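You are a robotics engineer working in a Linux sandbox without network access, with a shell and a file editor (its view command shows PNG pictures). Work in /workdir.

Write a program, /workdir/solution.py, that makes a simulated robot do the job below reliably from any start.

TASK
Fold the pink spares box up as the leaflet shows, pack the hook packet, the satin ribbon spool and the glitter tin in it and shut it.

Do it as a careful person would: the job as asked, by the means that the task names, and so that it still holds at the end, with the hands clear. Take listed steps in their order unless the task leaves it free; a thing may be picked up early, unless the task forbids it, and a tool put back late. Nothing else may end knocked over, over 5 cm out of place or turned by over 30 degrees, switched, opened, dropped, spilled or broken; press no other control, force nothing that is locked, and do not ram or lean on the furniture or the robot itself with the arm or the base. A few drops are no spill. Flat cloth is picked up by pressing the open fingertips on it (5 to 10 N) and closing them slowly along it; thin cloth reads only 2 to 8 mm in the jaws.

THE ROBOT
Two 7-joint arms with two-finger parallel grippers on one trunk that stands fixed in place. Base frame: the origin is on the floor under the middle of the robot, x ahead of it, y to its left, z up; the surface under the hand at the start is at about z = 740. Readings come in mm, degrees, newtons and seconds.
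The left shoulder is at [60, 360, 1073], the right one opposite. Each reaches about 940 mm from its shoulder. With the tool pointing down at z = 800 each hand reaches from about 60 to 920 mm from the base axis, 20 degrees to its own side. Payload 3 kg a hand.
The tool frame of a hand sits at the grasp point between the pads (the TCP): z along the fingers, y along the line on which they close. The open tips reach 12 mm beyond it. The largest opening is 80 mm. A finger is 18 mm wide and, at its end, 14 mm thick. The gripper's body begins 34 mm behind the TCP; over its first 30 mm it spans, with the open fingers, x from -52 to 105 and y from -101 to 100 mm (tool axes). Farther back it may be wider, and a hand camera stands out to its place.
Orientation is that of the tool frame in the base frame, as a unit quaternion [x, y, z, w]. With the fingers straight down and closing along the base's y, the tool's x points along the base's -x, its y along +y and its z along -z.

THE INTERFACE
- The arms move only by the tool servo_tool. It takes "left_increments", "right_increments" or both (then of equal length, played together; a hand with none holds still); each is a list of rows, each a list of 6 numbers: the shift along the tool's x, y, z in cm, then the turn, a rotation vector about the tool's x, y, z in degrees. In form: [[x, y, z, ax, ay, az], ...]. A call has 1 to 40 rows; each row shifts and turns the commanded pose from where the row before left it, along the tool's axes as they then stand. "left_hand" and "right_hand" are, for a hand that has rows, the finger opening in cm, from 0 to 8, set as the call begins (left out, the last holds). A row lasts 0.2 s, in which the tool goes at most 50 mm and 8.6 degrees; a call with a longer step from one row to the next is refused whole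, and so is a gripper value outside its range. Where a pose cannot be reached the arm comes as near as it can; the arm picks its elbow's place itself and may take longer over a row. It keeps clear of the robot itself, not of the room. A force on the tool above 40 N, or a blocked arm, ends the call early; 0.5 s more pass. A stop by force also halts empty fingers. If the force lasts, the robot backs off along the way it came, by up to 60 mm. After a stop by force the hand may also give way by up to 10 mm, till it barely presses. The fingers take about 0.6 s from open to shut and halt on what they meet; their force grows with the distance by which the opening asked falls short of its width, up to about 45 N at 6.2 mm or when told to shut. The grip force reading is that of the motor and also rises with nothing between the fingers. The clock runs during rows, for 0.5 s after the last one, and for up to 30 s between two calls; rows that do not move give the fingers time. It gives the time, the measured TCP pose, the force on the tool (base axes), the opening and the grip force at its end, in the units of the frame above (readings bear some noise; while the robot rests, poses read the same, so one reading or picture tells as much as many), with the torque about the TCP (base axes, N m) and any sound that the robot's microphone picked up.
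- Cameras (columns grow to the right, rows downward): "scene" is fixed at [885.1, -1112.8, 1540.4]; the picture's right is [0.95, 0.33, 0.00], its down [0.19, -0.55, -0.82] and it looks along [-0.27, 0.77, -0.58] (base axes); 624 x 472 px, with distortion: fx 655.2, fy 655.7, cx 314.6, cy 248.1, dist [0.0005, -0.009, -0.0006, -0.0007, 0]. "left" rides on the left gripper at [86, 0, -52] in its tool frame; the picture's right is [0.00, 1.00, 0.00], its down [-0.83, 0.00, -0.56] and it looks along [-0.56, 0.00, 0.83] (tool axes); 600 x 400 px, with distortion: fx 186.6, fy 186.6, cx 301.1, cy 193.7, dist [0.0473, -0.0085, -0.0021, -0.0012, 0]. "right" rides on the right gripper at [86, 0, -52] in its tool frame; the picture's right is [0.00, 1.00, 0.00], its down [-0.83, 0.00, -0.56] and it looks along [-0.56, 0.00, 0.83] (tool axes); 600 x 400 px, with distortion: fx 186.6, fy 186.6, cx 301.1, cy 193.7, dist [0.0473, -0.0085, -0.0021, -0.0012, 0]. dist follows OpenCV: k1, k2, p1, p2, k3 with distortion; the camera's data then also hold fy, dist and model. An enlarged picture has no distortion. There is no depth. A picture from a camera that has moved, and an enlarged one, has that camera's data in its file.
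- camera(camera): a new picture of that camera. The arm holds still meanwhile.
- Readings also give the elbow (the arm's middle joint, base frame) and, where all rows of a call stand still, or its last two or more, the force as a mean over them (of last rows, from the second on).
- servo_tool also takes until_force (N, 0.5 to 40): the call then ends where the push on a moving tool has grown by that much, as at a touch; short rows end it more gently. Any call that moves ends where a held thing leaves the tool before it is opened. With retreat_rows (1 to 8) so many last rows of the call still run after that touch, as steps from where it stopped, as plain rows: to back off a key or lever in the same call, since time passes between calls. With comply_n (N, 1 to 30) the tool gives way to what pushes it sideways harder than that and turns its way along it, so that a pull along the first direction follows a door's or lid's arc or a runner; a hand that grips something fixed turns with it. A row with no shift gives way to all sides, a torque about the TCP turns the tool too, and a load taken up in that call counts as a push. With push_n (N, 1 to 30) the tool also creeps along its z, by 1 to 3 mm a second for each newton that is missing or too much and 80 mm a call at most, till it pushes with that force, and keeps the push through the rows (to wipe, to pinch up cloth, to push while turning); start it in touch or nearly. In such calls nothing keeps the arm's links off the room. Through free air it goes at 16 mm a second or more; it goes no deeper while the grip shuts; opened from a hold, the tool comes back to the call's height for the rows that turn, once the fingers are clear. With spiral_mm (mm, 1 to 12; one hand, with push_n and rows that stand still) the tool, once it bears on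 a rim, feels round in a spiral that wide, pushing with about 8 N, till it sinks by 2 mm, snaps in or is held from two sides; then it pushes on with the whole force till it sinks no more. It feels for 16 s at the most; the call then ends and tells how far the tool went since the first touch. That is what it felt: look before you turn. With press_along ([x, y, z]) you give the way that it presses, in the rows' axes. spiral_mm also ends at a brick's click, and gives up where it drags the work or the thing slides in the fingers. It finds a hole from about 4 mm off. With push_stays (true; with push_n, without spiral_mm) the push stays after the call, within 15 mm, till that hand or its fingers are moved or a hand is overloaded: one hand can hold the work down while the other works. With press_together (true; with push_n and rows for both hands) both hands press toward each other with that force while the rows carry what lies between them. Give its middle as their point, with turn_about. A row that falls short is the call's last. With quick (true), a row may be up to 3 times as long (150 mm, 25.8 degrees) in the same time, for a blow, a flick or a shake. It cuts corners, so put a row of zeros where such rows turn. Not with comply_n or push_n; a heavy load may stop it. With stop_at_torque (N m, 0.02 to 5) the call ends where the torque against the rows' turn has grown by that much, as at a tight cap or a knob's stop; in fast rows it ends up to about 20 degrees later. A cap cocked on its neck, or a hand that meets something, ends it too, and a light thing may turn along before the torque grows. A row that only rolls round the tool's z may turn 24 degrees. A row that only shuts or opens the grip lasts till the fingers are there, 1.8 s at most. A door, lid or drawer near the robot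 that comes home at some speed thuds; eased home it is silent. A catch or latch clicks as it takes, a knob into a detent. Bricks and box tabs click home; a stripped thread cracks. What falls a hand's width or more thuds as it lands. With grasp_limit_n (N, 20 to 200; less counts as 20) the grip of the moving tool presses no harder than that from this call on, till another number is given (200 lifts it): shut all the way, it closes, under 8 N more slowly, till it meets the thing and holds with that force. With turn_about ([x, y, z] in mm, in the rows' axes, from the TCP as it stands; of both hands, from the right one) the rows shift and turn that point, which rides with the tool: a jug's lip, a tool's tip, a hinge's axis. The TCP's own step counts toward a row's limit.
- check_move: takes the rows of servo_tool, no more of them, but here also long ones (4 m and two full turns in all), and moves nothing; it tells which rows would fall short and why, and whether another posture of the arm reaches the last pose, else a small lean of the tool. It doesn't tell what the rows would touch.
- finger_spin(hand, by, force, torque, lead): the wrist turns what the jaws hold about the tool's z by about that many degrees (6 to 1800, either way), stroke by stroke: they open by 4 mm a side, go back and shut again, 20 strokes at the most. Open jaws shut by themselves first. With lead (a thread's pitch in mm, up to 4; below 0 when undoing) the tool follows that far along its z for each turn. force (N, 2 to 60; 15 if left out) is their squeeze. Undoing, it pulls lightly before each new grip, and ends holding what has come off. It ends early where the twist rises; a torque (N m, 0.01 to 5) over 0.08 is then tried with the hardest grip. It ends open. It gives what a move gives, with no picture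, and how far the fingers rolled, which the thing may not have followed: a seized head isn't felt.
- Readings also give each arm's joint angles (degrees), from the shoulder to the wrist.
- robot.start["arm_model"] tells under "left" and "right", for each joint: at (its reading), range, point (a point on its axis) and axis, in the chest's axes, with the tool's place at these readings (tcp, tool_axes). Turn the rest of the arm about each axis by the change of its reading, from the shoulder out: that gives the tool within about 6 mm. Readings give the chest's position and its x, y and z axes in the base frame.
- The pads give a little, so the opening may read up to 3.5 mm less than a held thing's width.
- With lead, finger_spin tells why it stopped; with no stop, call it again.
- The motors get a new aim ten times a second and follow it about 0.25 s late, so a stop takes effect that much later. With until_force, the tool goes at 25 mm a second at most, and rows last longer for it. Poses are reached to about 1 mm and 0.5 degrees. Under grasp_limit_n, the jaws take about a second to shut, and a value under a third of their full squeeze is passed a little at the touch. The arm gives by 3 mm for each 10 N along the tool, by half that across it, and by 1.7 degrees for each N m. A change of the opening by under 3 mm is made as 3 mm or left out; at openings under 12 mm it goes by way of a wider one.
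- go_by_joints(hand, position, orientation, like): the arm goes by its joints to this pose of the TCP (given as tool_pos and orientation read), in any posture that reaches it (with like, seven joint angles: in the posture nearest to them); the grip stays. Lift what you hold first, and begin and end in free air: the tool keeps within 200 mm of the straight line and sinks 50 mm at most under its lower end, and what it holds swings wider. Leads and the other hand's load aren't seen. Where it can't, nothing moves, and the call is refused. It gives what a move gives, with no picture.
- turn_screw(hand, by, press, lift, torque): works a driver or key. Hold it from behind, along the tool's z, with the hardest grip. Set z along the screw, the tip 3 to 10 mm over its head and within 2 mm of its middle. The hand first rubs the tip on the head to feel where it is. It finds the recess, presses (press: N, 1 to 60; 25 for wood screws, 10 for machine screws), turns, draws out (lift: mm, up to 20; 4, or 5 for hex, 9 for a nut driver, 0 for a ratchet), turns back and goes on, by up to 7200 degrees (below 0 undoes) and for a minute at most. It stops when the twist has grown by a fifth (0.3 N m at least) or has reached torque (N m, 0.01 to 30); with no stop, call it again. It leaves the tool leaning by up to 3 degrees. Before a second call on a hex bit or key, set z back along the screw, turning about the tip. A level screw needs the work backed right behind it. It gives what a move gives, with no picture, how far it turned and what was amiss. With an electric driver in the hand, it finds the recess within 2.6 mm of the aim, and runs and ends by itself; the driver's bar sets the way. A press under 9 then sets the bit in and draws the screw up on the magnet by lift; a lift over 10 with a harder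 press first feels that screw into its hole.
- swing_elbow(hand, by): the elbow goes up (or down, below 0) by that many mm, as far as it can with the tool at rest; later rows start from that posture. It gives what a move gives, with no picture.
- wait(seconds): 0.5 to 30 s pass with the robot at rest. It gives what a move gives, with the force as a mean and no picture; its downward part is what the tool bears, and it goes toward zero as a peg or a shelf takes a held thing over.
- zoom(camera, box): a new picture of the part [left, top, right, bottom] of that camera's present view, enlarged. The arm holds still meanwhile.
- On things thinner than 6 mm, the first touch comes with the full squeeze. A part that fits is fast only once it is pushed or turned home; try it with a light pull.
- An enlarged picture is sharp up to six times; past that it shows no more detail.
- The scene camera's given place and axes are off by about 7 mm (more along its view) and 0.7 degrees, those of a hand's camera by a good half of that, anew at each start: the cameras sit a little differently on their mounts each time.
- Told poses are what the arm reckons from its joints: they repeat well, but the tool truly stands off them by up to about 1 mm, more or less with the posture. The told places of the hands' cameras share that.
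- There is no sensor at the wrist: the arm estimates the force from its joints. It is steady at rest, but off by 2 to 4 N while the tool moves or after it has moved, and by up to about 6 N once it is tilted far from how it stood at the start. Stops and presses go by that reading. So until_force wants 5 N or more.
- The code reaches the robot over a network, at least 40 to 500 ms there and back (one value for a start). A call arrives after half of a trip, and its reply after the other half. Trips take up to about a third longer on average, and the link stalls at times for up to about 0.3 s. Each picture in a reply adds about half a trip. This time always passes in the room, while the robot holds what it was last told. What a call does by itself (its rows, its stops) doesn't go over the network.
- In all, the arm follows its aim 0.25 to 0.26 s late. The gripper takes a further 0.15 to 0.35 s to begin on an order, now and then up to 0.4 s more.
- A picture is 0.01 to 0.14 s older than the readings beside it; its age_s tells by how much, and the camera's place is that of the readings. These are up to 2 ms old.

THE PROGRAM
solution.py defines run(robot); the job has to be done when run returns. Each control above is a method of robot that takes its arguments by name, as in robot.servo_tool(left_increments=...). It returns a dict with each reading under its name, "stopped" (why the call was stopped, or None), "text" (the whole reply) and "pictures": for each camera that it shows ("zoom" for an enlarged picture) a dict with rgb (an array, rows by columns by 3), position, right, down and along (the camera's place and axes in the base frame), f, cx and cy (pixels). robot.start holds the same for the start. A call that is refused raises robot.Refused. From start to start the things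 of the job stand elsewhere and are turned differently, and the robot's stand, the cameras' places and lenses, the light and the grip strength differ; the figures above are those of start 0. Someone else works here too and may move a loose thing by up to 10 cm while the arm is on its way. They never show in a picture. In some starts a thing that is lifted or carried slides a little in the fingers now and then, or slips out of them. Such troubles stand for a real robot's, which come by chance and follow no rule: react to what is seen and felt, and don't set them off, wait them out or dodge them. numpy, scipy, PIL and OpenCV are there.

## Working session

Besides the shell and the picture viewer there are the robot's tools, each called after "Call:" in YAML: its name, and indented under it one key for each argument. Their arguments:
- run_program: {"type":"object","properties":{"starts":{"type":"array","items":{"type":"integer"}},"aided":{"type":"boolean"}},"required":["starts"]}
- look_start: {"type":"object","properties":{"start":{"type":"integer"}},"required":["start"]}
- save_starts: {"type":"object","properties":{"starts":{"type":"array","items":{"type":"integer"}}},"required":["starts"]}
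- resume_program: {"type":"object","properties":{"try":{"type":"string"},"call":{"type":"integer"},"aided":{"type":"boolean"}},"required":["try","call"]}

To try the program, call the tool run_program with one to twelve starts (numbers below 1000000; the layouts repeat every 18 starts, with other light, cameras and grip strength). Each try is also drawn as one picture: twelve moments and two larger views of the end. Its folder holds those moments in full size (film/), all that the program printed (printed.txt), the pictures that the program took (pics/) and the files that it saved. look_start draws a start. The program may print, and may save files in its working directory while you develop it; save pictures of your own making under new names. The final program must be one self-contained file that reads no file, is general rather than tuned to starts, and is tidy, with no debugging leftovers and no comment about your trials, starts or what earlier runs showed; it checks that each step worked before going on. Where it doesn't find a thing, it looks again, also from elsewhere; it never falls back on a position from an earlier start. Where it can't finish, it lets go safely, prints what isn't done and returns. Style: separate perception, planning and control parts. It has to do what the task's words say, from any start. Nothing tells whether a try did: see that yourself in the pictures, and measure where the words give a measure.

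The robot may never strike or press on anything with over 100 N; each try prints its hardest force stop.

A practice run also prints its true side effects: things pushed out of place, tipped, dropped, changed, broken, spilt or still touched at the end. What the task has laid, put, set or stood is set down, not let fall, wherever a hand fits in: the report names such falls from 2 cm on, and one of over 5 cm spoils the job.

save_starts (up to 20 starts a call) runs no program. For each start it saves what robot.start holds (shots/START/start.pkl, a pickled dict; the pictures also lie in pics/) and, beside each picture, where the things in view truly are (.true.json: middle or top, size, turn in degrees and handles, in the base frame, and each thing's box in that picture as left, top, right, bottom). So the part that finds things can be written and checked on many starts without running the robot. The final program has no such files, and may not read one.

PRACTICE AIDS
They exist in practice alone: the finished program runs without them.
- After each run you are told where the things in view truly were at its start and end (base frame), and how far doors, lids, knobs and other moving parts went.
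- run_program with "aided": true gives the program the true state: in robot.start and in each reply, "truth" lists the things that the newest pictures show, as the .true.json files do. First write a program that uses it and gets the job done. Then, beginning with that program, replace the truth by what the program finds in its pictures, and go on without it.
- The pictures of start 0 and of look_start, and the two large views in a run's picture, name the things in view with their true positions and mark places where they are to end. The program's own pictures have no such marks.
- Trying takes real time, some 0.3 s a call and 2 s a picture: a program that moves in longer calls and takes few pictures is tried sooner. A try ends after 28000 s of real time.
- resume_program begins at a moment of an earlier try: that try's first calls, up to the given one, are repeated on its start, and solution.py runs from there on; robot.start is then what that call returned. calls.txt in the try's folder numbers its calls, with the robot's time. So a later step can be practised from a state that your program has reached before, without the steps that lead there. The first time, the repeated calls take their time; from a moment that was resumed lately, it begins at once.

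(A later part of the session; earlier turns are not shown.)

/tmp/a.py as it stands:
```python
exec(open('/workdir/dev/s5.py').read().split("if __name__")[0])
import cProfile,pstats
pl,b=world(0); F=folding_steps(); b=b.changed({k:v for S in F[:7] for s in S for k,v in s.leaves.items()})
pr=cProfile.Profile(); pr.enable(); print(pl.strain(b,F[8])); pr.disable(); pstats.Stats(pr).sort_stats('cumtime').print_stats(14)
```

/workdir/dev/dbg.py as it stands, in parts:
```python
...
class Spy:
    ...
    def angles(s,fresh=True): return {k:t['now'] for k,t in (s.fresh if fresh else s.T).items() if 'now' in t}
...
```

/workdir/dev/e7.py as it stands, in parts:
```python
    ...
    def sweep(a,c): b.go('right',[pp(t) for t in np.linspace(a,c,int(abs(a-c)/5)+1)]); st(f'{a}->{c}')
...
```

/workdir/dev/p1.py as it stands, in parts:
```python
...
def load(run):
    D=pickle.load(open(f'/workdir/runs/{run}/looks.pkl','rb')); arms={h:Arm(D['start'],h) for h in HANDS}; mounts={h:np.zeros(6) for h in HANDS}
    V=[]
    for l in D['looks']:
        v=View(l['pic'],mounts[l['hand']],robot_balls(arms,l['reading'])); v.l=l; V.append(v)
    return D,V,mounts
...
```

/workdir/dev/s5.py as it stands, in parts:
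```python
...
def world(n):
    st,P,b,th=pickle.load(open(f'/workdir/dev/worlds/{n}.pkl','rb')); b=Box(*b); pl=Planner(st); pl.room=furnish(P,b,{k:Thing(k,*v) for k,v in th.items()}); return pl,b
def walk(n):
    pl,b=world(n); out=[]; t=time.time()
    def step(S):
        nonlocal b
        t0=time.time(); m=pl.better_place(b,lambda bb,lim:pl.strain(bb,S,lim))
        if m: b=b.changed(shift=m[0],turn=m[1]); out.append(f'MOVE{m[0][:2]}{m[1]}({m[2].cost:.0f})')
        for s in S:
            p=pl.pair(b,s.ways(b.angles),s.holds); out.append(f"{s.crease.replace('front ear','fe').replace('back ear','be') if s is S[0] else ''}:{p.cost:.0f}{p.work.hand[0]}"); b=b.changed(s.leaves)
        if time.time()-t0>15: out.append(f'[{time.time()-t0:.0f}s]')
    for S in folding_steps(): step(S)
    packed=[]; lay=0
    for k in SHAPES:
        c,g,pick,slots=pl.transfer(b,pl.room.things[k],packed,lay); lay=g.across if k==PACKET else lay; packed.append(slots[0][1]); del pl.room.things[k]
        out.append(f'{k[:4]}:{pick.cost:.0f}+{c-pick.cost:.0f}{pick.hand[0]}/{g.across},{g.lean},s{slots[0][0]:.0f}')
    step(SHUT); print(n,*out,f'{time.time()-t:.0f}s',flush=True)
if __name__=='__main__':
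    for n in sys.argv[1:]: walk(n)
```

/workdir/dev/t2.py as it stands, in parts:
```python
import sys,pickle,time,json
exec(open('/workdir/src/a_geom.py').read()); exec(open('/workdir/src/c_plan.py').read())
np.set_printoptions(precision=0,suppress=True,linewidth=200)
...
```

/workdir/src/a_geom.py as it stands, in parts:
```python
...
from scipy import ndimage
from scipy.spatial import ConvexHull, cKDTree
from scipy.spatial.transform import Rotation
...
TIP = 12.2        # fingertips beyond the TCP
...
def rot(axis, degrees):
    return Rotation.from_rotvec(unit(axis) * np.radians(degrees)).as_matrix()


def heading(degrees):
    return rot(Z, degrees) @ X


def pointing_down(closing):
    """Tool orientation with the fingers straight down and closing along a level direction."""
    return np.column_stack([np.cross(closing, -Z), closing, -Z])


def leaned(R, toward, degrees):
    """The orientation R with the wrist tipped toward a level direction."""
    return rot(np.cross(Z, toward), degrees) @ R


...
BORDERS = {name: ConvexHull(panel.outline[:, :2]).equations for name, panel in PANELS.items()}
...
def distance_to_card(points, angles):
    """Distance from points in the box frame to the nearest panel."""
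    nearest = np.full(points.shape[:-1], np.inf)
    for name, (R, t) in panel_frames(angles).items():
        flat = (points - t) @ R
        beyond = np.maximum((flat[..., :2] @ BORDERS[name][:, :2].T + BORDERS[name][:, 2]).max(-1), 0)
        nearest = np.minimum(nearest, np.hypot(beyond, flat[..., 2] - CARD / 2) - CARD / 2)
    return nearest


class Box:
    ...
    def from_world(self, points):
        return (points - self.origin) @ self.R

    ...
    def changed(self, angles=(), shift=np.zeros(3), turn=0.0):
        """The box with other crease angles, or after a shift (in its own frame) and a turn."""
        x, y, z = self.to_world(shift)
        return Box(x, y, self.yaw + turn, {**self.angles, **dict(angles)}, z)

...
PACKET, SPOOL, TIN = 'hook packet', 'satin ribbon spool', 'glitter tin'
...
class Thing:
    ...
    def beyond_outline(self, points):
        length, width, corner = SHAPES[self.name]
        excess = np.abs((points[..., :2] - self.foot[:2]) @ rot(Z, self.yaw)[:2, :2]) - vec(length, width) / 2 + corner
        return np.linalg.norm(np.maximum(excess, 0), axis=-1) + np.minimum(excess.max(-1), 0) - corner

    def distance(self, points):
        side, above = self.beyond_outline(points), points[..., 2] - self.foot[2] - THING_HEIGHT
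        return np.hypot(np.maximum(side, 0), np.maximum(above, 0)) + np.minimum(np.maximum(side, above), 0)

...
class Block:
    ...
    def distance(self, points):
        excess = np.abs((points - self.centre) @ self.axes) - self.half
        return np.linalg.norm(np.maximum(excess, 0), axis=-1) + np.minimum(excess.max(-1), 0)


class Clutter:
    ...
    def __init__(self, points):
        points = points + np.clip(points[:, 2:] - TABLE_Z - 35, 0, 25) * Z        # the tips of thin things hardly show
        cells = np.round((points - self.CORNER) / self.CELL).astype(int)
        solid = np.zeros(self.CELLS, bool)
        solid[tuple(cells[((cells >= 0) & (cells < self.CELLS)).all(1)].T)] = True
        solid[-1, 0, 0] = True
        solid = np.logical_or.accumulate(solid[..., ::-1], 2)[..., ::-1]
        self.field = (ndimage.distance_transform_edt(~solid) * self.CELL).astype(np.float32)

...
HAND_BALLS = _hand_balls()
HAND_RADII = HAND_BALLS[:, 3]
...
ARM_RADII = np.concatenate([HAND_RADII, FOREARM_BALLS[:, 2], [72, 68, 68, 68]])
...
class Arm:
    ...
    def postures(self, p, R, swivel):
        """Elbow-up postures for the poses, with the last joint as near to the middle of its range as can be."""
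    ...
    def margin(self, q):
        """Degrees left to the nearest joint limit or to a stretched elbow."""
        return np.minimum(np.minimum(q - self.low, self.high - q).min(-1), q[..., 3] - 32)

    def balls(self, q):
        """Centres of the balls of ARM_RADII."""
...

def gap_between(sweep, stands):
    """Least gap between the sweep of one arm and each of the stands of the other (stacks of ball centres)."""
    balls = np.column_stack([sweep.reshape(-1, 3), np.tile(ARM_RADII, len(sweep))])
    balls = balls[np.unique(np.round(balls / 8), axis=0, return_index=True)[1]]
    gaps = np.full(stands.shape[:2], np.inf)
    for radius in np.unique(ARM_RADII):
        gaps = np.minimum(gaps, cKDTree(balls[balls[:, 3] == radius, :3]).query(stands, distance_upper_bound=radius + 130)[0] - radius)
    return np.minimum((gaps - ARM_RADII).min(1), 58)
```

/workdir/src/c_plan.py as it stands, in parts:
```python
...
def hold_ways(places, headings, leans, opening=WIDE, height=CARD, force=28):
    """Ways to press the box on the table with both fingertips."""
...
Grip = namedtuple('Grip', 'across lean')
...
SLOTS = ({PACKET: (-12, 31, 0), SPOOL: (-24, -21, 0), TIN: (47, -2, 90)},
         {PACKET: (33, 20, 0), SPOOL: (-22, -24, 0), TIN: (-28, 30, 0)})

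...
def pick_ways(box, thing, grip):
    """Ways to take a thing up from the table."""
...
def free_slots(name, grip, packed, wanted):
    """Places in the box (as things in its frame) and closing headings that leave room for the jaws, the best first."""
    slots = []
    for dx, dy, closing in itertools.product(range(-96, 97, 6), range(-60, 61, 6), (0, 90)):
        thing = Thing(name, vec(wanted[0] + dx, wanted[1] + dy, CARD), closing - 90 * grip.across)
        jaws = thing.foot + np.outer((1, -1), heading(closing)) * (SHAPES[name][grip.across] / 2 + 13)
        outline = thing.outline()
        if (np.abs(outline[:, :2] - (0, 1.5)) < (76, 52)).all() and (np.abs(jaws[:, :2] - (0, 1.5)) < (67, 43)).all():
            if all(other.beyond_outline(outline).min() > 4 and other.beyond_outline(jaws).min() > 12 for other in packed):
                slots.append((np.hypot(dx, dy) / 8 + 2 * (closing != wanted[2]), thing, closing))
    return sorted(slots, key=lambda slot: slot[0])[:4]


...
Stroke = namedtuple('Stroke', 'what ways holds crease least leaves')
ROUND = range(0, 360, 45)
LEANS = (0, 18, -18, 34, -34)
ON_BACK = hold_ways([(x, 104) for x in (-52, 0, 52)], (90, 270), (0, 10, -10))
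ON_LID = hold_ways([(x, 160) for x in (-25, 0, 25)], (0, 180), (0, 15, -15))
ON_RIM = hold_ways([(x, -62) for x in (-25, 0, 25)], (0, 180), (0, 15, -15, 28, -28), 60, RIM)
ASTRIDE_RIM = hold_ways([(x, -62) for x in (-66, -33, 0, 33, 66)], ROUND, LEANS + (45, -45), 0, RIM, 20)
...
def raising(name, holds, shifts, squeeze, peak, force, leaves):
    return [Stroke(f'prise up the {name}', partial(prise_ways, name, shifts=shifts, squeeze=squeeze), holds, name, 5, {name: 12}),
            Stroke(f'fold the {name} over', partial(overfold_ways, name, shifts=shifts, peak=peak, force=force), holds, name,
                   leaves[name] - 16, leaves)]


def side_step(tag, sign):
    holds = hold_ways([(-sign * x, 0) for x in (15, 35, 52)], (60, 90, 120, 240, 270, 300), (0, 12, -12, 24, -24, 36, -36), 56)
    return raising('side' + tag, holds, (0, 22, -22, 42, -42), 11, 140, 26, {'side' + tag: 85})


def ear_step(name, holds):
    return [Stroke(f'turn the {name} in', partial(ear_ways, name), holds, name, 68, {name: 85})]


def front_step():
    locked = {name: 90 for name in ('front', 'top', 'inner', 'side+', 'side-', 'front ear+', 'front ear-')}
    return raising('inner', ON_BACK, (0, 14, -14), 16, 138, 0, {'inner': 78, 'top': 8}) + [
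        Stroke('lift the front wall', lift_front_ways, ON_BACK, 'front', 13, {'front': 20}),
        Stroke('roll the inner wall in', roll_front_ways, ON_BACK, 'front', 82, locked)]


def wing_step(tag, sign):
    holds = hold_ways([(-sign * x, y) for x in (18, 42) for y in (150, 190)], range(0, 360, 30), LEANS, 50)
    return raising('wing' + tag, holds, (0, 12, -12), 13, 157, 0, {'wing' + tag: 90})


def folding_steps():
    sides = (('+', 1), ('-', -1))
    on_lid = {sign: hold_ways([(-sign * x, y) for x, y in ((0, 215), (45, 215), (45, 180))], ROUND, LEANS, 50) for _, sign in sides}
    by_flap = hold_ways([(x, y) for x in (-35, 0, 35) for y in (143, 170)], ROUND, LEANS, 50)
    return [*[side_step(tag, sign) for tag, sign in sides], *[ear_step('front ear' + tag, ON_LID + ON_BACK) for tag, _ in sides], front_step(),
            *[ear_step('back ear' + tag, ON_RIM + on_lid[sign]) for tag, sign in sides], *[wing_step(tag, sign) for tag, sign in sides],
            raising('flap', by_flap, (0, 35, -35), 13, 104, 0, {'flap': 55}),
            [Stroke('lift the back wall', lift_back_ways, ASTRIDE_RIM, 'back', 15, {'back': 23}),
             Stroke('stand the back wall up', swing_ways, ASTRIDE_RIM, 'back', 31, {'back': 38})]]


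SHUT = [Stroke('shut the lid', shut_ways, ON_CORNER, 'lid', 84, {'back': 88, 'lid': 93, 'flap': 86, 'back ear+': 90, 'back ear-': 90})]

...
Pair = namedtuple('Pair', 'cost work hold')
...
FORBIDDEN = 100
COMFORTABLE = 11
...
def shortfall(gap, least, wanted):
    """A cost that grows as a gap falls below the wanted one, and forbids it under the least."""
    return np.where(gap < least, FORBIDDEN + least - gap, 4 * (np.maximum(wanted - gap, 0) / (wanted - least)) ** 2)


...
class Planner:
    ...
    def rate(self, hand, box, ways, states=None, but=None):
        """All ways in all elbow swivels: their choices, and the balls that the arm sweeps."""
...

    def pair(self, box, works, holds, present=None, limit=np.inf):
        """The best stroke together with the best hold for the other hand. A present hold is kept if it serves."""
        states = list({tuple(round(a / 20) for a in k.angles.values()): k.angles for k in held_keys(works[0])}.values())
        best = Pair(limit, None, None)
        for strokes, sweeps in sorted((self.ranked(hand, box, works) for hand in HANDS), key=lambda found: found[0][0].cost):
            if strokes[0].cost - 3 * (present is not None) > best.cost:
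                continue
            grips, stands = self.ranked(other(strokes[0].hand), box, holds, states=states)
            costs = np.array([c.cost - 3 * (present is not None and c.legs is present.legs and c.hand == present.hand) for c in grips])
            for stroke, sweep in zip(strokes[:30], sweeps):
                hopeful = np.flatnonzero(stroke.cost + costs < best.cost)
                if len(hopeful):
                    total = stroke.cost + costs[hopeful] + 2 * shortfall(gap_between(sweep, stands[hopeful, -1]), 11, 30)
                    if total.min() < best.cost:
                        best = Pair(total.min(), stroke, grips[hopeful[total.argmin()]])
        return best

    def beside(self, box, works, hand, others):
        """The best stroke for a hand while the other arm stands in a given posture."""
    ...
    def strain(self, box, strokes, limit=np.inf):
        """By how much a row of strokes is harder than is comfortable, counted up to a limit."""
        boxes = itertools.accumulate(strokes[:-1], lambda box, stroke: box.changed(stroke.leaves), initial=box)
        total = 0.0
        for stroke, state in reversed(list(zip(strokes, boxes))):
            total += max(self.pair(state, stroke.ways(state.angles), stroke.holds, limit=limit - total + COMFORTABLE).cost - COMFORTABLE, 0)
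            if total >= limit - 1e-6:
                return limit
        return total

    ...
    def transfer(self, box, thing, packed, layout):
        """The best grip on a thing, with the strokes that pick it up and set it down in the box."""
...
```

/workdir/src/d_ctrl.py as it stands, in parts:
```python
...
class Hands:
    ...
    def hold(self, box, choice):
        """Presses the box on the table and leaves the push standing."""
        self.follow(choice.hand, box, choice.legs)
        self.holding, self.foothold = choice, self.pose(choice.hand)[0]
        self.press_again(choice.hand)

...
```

```bash
cd /workdir; export OMP_NUM_THREADS=1 OPENBLAS_NUM_THREADS=1; python3 - <<'E'
p='/workdir/src/a_geom.py'; s=open(p).read()
a=s.index("def gap_between")
s=s[:a]+'''def gap_between(sweep, stands):
    """Least gap between the sweep of one arm and each of the stands of the other (stacks of ball centres)."""
    middle = sweep[0, 0]
    centres, radii = (sweep - middle).reshape(-1, 3).astype(np.float32), np.tile(ARM_RADII, len(sweep)).astype(np.float32)
    others = (stands - middle).reshape(-1, 3).astype(np.float32)
    squares = (centres ** 2).sum(1)[:, None] + (others ** 2).sum(1) - 2 * centres @ others.T
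    gaps = (np.sqrt(np.abs(squares)) - radii[:, None]).min(0)
    return (gaps.reshape(stands.shape[:2]) - ARM_RADII).min(1)
'''
s=s.replace('''        beyond = np.maximum((flat[..., :2] @ BORDERS[name][:, :2].T + BORDERS[name][:, 2]).max(-1), 0)
''','''        beyond = (np.tensordot(BORDERS[name][:, :2], flat[..., :2], (1, -1)).T + BORDERS[name][:, 2]).T.max(0).clip(0)
''')
s=s.replace("from scipy.spatial import ConvexHull, cKDTree","from scipy.spatial import ConvexHull, cKDTree")
open(p,'w').write(s)
p='/workdir/src/c_plan.py'; s=open(p).read()
a=s.index("                hopeful = np.flatnonzero(stroke.cost + costs < best.cost)"); b=s.index("        return best\n\n    def beside")
s=s[:a]+'''                hopeful, total = np.arange(len(grips)), stroke.cost + costs
                for part in (sweep[[sweep[:, 0, 2].argmin()]], sweep[::4], sweep):
                    hopeful = hopeful[total < best.cost]
                    total = stroke.cost + costs[hopeful] + 2 * shortfall(gap_between(part, stands[hopeful, -1]), 11, 30)
                if len(hopeful) and total.min() < best.cost:
                    best = Pair(total.min(), stroke, grips[hopeful[total.argmin()]])
'''+s[b:]
s=s.replace("def pair(self, box, works, holds, present=None, limit=np.inf):","def pair(self, box, works, holds, present=None, limit=FORBIDDEN):")
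s=s.replace("limit=limit - total + COMFORTABLE).cost","limit=min(limit - total + COMFORTABLE, FORBIDDEN)).cost")
open(p,'w').write(s)
p='/workdir/dev/s5.py'; s=open(p).read()
s=s.replace("{p.work.hand[0]}\")","{p.work.hand[0] if p.work else ''}\"+(explain(pl,b,p) if p.cost>LOUD and p.work else ''))")
s=s.replace("def walk(n):",'''LOUD=int(os.environ.get('LOUD',99))
def parts(pl,b,c):
    arm=pl.arms[c.hand]; B=arm.balls(c.postures); keys=[k for l in c.legs for k in l.keys]; n=len(HAND_RADII)
    card=min((distance_to_card(b.from_world(x[:n]),k.angles or b.angles)-HAND_RADII).min() for x,k in zip(B,keys)); m=np.minimum(c.postures-arm.low,arm.high-c.postures).min(0)
    return f'{c.cost:.0f} card{card:.0f} tab{(B[...,2]-ARM_RADII).min()-740:.0f} mar{arm.margin(c.postures).min():.0f}j{m.argmin()+1} room{(pl.room.distance(B)-ARM_RADII).min():.0f}'
def explain(pl,b,p):
    g=gap_between(pl.arms[p.work.hand].balls(p.work.postures),pl.arms[p.hold.hand].balls(p.hold.postures[-1:]))[0]
    return f'<gap{g:.0f} W {parts(pl,b,p.work)} H {parts(pl,b,p.hold)} {p.hold.legs[0].keys[-1].p[:2]}>'
def walk(n):''')
s=s.replace("        c,g,pick,slots=pl.transfer(b,pl.room.things[k],packed,lay);","        r=pl.transfer(b,pl.room.things[k],packed,lay)\n        if len(r)==1: out.append(k+' NO SLOT'); continue\n        c,g,pick,slots=r;")
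open(p,'w').write(s)
E
python3 /tmp/a.py | grep -v '^$' | cut -c1-130 | head -11;  (LOUD=7 timeout 550 python3 dev/s5.py 1 7 13 & LOUD=7 timeout 550 python3 dev/s5.py 2 0 11; wait)
```

```text
89.0
         734623 function calls (731365 primitive calls) in 2.002 seconds
   Ordered by: cumulative time
   List reduced from 198 to 14 due to restriction <14>
   ncalls  tottime  percall  cumtime  percall filename:lineno(function)
        1    0.002    0.002    2.003    2.003 <string>:1212(strain)
        2    0.009    0.005    1.832    0.916 <string>:1187(pair)
        8    0.001    0.000    1.665    0.208 <string>:1177(ranked)
        8    0.016    0.002    1.663    0.208 <string>:1137(rate)
        8    0.005    0.001    0.914    0.114 <string>:319(track)
      174    0.178    0.001    0.901    0.005 <string>:293(inverse)
2 side+:4r :2r side-:8l<gap11 W 1 card41 tab42 mar44j2 room45 H 1 card17 tab41 mar21j4 room172 [46.  0.]> :1l fe+:1l fe-:1l inner:0l :0l :1l :4l be+:3r be-:2l wing+:7r :6r wing-:10r<gap12 W 1 card33 tab43 mar51j2 room25 H 2 card3 tab30 mar23j2 room154 [ 38. 152.]> :7r flap:15r<gap12 W 2 card32 tab42 mar50j4 room30 H 6 card4 tab30 mar4j2 room69 [-32. 146.]> :2r back:1r :0r hook:0+1r/0,0,s0 sati:0+1l/0,0,s0 glit:263+4r/0,-22,s0 lid:2r 24s
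1 side+:3l :1l side-:9r<gap11 W 1 card41 tab42 mar44j4 room188 H 1 card17 tab41 mar47j4 room61 [46.  0.]> :0r fe+:1l fe-:0r inner:0r :0r :0r :3r be+:3l be-:5r wing+:15l<gap12 W 3 card15 tab42 mar8j7 room21 H 5 card20 tab46 mar48j7 room112 [-42. 155.]> :12l<gap11 W 1 card17 tab46 mar13j4 room22 H 6 card10 tab30 mar10j6 room155 [-17. 150.]> MOVE[-15. -26.]40(0) wing-:10r<gap17 W 1 card41 tab42 mar21j4 room300 H 6 card3 tab30 mar24j4 room115 [ 38. 152.]> :4r [75s] MOVE[-30.   0.]0(0) flap:12r<gap12 W 2 card32 tab42 mar13j4 room316 H 3 card4 tab30 mar33j4 room115 [ 32. 146.]> :5r back:2l :2l hook:1+2l/1,0,s0 sati:0+1l/0,0,s0 glitter tin NO SLOT lid:2r 107s
7 side+:3l :0l side-:8r<gap11 W 1 card41 tab42 mar56j4 room124 H 1 card17 tab41 mar42j2 room67 [46.  0.]> :1r fe+:2l fe-:0r MOVE[-15.  26.]0(0) inner:0r :1r :1r :4r be+:2l be-:1r wing+:6l :0l MOVE[0. 0.]18(0) wing-:7r<gap17 W 1 card28 tab42 mar21j4 room310 H 3 card3 tab30 mar51j4 room125 [ 38. 152.]> :2r [19s] MOVE[-26.  15.]0(0) flap:12r<gap12 W 2 card32 tab42 mar15j4 room333 H 3 card4 tab30 mar56j2 room152 [ 32. 146.]> :7l<gap16 W 0 card35 tab45 mar36j4 room327 H 3 card9 tab30 mar46j4 room198 [ 35. 170.]> back:1l :2l hook:8+4r/0,-32,s0 sati:0+1l/0,0,s0 glit:4+4l/0,-22,s0 lid:3r 54s
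0 side+:3r :2r MOVE[ 0. 30.]18(0) side-:9r<gap11 W 1 card41 tab42 mar23j4 room142 H 1 card17 tab41 mar26j2 room29 [46.  0.]> :1r fe+:2r fe-:0r inner:0r :1r :0r :4r be+:2r be-:1r wing+:7l<gap15 W 1 card28 tab42 mar15j7 room25 H 2 card20 tab46 mar31j4 room151 [-42. 155.]> :1l MOVE[0. 0.]40(0) wing-:14r<gap12 W 4 card42 tab42 mar8j4 room289 H 3 card3 tab30 mar52j2 room142 [ 38. 152.]> :5r [59s] MOVE[0. 0.]-40(0) flap:12l<gap12 W 2 card32 tab42 mar35j4 room82 H 3 card4 tab30 mar22j4 room147 [-32. 146.]> :2l [47s] back:1l :5l hook:0+1r/0,0,s0 sati:0+1r/0,0,s0 glit:0+2l/0,0,s0 MOVE[0. 0.]18(0) lid:5l 145s
13 side+:3l :1l side-:9r<gap11 W 1 card41 tab42 mar33j4 room67 H 1 card17 tab41 mar16j2 room39 [46.  0.]> :1r fe+:1r fe-:0r inner:0r :0r :1r :4r be+:2r be-:1r wing+:7l :1l MOVE[0. 0.]18(0) wing-:11r<gap12 W 2 card41 tab42 mar11j4 room236 H 3 card3 tab30 mar49j2 room116 [ 38. 152.]> :3r [19s] MOVE[0. 0.]-18(0) flap:11l<gap12 W 2 card32 tab42 mar38j4 room172 H 3 card4 tab30 mar30j4 room172 [-32. 146.]> :2l [18s] back:2l :5l hook:0+1r/0,0,s0 sati:0+1r/0,0,s0 glit:3+4r/0,-22,s0 MOVE[26. 15.]18(0) lid:7r<gap31 W 0 card6 tab81 mar24j4 room149 H 7 card33 tab28 mar9j2 room27 [ 84. -71.]> [18s] 75s
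11 side+:3l :3r MOVE[0. 0.]18(0) side-:9r<gap11 W 1 card41 tab42 mar43j4 room107 H 1 card17 tab41 mar16j2 room49 [46.  0.]> :1r fe+:2r fe-:0r inner:0r :4r :1r :4r be+:2l be-:1r wing+:6l :1l MOVE[0. 0.]18(0) wing-:7r<gap17 W 1 card41 tab42 mar16j4 room300 H 3 card3 tab30 mar49j2 room117 [ 38. 152.]> :1r [19s] MOVE[0. 0.]-18(0) flap:11l<gap9 W 2 card32 tab42 mar39j4 room196 H 2 card7 tab30 mar24j4 room229 [-30. 170.]> :3l [18s] back:2l :4l hook:3+3r/1,-22,s0 sati:2+2l/0,12,s0 glitter tin NO SLOT MOVE[0. 0.]18(0) lid:9r<gap31 W 0 card6 tab81 mar22j4 room105 H 9 card33 tab28 mar4j2 room61 [ 84. -71.]> 77s
```

```bash
cd /workdir; export OMP_NUM_THREADS=1 OPENBLAS_NUM_THREADS=1; python3 - <<'E'
p='/workdir/src/c_plan.py'; s=open(p).read()
a=s.index("def folding_steps():"); b=s.index("SHUT = [")
s=s[:a]+'''def flap_step():
    holds = hold_ways([(x, y) for x in (-35, 0, 35) for y in (143, 170)], ROUND, LEANS, 50)
    return raising('flap', holds, (0, 35, -35), 13, 104, 0, {'flap': 55})


def folding_steps():
    """Rows of strokes, in order. Panels that face each other are all prised up before any of them stands in the way."""
    both = (('+', 1), ('-', -1))
    sides, lid_parts = [side_step(*side) for side in both], [wing_step(*side) for side in both] + [flap_step()]
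    on_lid = {sign: hold_ways([(-sign * x, y) for x, y in ((0, 215), (45, 215), (45, 180))], ROUND, LEANS, 50) for _, sign in both}
    back = [Stroke('lift the back wall', lift_back_ways, ASTRIDE_RIM, 'back', 15, {'back': 23}),
            Stroke('stand the back wall up', swing_ways, ASTRIDE_RIM, 'back', 31, {'back': 38})]
    return [sides[0][:1], *sides[::-1], *[ear_step('front ear' + tag, ON_LID + ON_BACK) for tag, _ in both], front_step(),
            *[ear_step('back ear' + tag, ON_RIM + on_lid[sign]) for tag, sign in both],
            lid_parts[0][:1], lid_parts[1][:1], *lid_parts[::-1], back]


'''+s[b:]
s=s.replace("{PACKET: (33, 20, 0), SPOOL: (-22, -24, 0), TIN: (-28, 30, 0)}","{PACKET: (34, 20, 0), SPOOL: (-22, -24, 0), TIN: (-31, 30, 0)}")
s=s.replace("other.beyond_outline(jaws).min() > 12","other.beyond_outline(jaws).min() > 10")
open(p,'w').write(s)
p='/workdir/dev/s5.py'; s=open(p).read()
s=s.replace("        t0=time.time(); m=","        S=list(itertools.dropwhile(lambda s:b.angles.get(s.crease,0)>=s.least,S))\n        t0=time.time(); m=")
open(p,'w').write(s)
E
cat > /tmp/a.py <<'E'
exec(open('/workdir/dev/s5.py').read().split("if __name__")[0])
pl,b=world(2); F=folding_steps(); b=b.changed({k:v for S in F for s in S for k,v in s.leaves.items()}); t=pl.room.things[TIN]; del pl.room.things[PACKET]
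for lean in (12,-12,22,-22,32,-32):
    ch,_=pl.rate('right',b,pick_ways(b,t,Grip(0,lean)),but=TIN); c=min(ch,key=lambda c:c.cost); B=pl.arms['right'].balls(c.postures)
    print(lean,len(ch),parts(pl,b,c),[round((f.distance(B)-ARM_RADII).min()) for f in pl.room.fixtures],(b.R@c.legs[0].keys[0].R[:,2]*10))
E
python3 /tmp/a.py
```

```text
12 12 289 card65 tab56 mar-26j4 room5 [5, 144, 36] [  1.  -2. -10.]
-12 18 294 card102 tab50 mar-26j7 room2 [34, 150, 2] [  1.   2. -10.]
22 6 405 card38 tab54 mar-26j4 room13 [66, 225, 13] [-4.  1. -9.]
-22 30 263 card84 tab48 mar-11j7 room1 [21, 169, 1] [ 1.  4. -9.]
32 6 454 card20 tab40 mar-26j4 room-2 [88, 241, -2] [-5.  1. -8.]
-32 12 339 card23 tab53 mar-26j4 room-9 [74, 213, -9] [-2.  5. -8.]
```

```bash
cd /workdir; export OMP_NUM_THREADS=1 OPENBLAS_NUM_THREADS=1; cat > /tmp/a.py <<'E'
exec(open('/workdir/dev/s5.py').read().split("if __name__")[0])
pl,b=world(2); st,P,_,_=pickle.load(open('/workdir/dev/worlds/2.pkl','rb')); t=pl.room.things[TIN]
im=np.full((600,600,3),30,np.uint8); f=lambda p:(((t.foot[1]-p[...,1])*1.5+300).astype(int),((t.foot[0]-p[...,0])*1.5+300).astype(int))
P=P[np.argsort(P[:,2])]; P=P[(P[:,2]>746)&(P[:,2]<860)]; u,v=f(P); ok=(u>=0)&(u<600)&(v>=0)&(v<600)
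col=cv2.applyColorMap(np.clip((P[:,2]-740)*2.55,0,255).astype(np.uint8)[:,None],cv2.COLORMAP_JET)[:,0]
for a,c,k in zip(u[ok],v[ok],col[ok]): cv2.circle(im,(int(a),int(c)),1,k.tolist(),-1)
cv2.circle(im,(300,300),31,(255,255,255),1); cv2.circle(im,(300,300),150,(120,120,120),1); cv2.imwrite('/workdir/dev/m.png',im)
arm=pl.arms['right']
for tow in (193,210,225):
  for lean in (0,10,15,20,25,30):
    R=leaned(pointing_down(heading(tow+90)),heading(tow),lean); o=[]
    for Rr in (R,R@rot(Z,180)):
        q,m=arm.postures((t.foot+19*Z)[None],Rr[None],np.zeros(1)); o.append(f'{q[0,3]:.0f}/{arm.margin(q)[0]:.0f}/{m[0]:.0f}')
    print(tow,lean,*o,end=' | ')
  print()
E
python3 /tmp/a.py
```

```text
193 0 6/-26/65 6/-26/65 | 193 10 6/-26/35 6/-26/35 | 193 15 6/-26/21 6/-26/21 | 193 20 15/-17/9 18/-14/10 | 193 25 37/5/0 36/4/0 | 193 30 47/15/0 47/15/0 | 
210 0 6/-26/65 6/-26/65 | 210 10 6/-26/36 6/-26/36 | 210 15 6/-26/23 6/-26/23 | 210 20 17/-15/13 31/-1/15 | 210 25 27/-5/0 27/-5/0 | 210 30 44/0/5 44/12/0 | 
225 0 6/-26/66 6/-26/65 | 225 10 6/-26/49 6/-26/39 | 225 15 6/-26/49 6/-26/28 | 225 20 6/-26/52 6/-26/16 | 225 25 39/0/63 40/8/7 | 225 30 32/-0/85 30/-2/0 | 
```

View /workdir/dev/m.png

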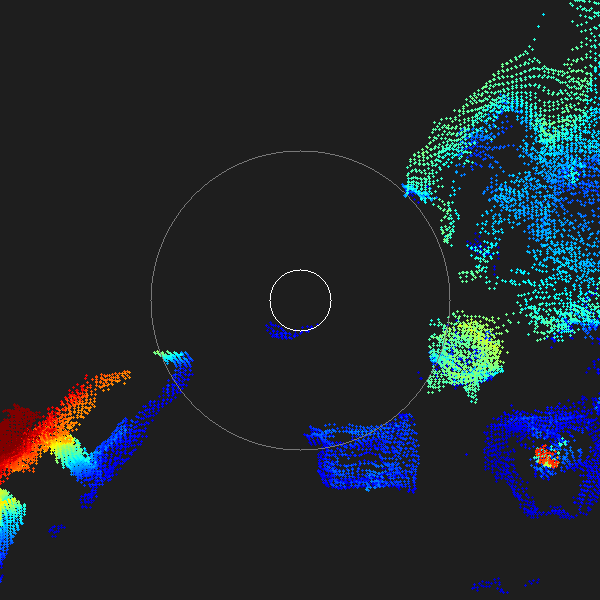

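```bash
cd /workdir; export OMP_NUM_THREADS=1 OPENBLAS_NUM_THREADS=1; sed -i 's/points + np.clip(points\[:, 2:\] - TABLE_Z - 35, 0, 25) \* Z /points + np.clip(2 * (points[:, 2:] - TABLE_Z - 60), 0, 25) * Z /' src/a_geom.py; cat > /tmp/a.py <<'E'
exec(open('/workdir/dev/s5.py').read().split("if __name__")[0])
pl,b=world(2); t=pl.room.things[TIN]; arm=pl.arms['right']; del pl.room.things[PACKET]; del pl.room.things[TIN]
for z in (12,23):
 for lean in (28,36,44):
  o=[]
  for tow in range(190,260,10):
    R=leaned(pointing_down(heading(tow+90)),heading(tow),lean); best=[]
    for Rr in (R,R@rot(Z,180)):
        p=t.foot+z*Z-Rr[:,2]*(TIP-5); q,m=arm.postures(np.tile(p,(3,1)),np.tile(Rr,(3,1,1)),np.array([0,35,-25.])); B=p+HAND_BALLS[:,:3]@Rr.T
        best.append(f'{(pl.room.distance(B)-HAND_RADII).min():.0f}/{np.where(m<1.5,arm.margin(q),-99).max():.0f}')
    o.append(f'{tow}:'+','.join(best))
  print(z,lean,*o)
E
python3 /tmp/a.py
```

```text
12 28 190:-1/15,-1/15 200:3/14,3/14 210:9/10,9/12 220:7/0,7/5 230:5/-99,-4/-99 240:7/-99,-19/-99 250:9/-99,-19/-99
12 36 190:-9/23,-9/23 200:-5/17,-5/23 210:3/17,3/20 220:3/-99,3/16 230:1/-99,-4/11 240:-2/-99,-14/-99 250:1/-99,-19/-99
12 44 190:-15/22,-15/22 200:-13/20,-13/22 210:-5/7,-5/22 220:-4/-99,-0/19 230:-4/-99,-3/16 240:-9/5,-9/5 250:-7/-99,-14/-99
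23 28 190:4/17,4/17 200:10/17,10/17 210:15/13,15/14 220:14/1,13/9 230:12/-99,-4/-5 240:11/-99,-19/-99 250:13/-99,-19/-99
23 36 190:-2/25,-2/25 200:1/19,1/25 210:9/17,9/22 220:9/-99,9/18 230:7/-99,-4/14 240:4/-5,-14/-5 250:7/-99,-19/-99
23 44 190:-5/24,-5/24 200:-8/22,-8/24 210:1/7,1/24 220:0/-99,5/21 230:0/-99,-4/18 240:-5/9,-14/9 250:-3/-99,-19/-99
```

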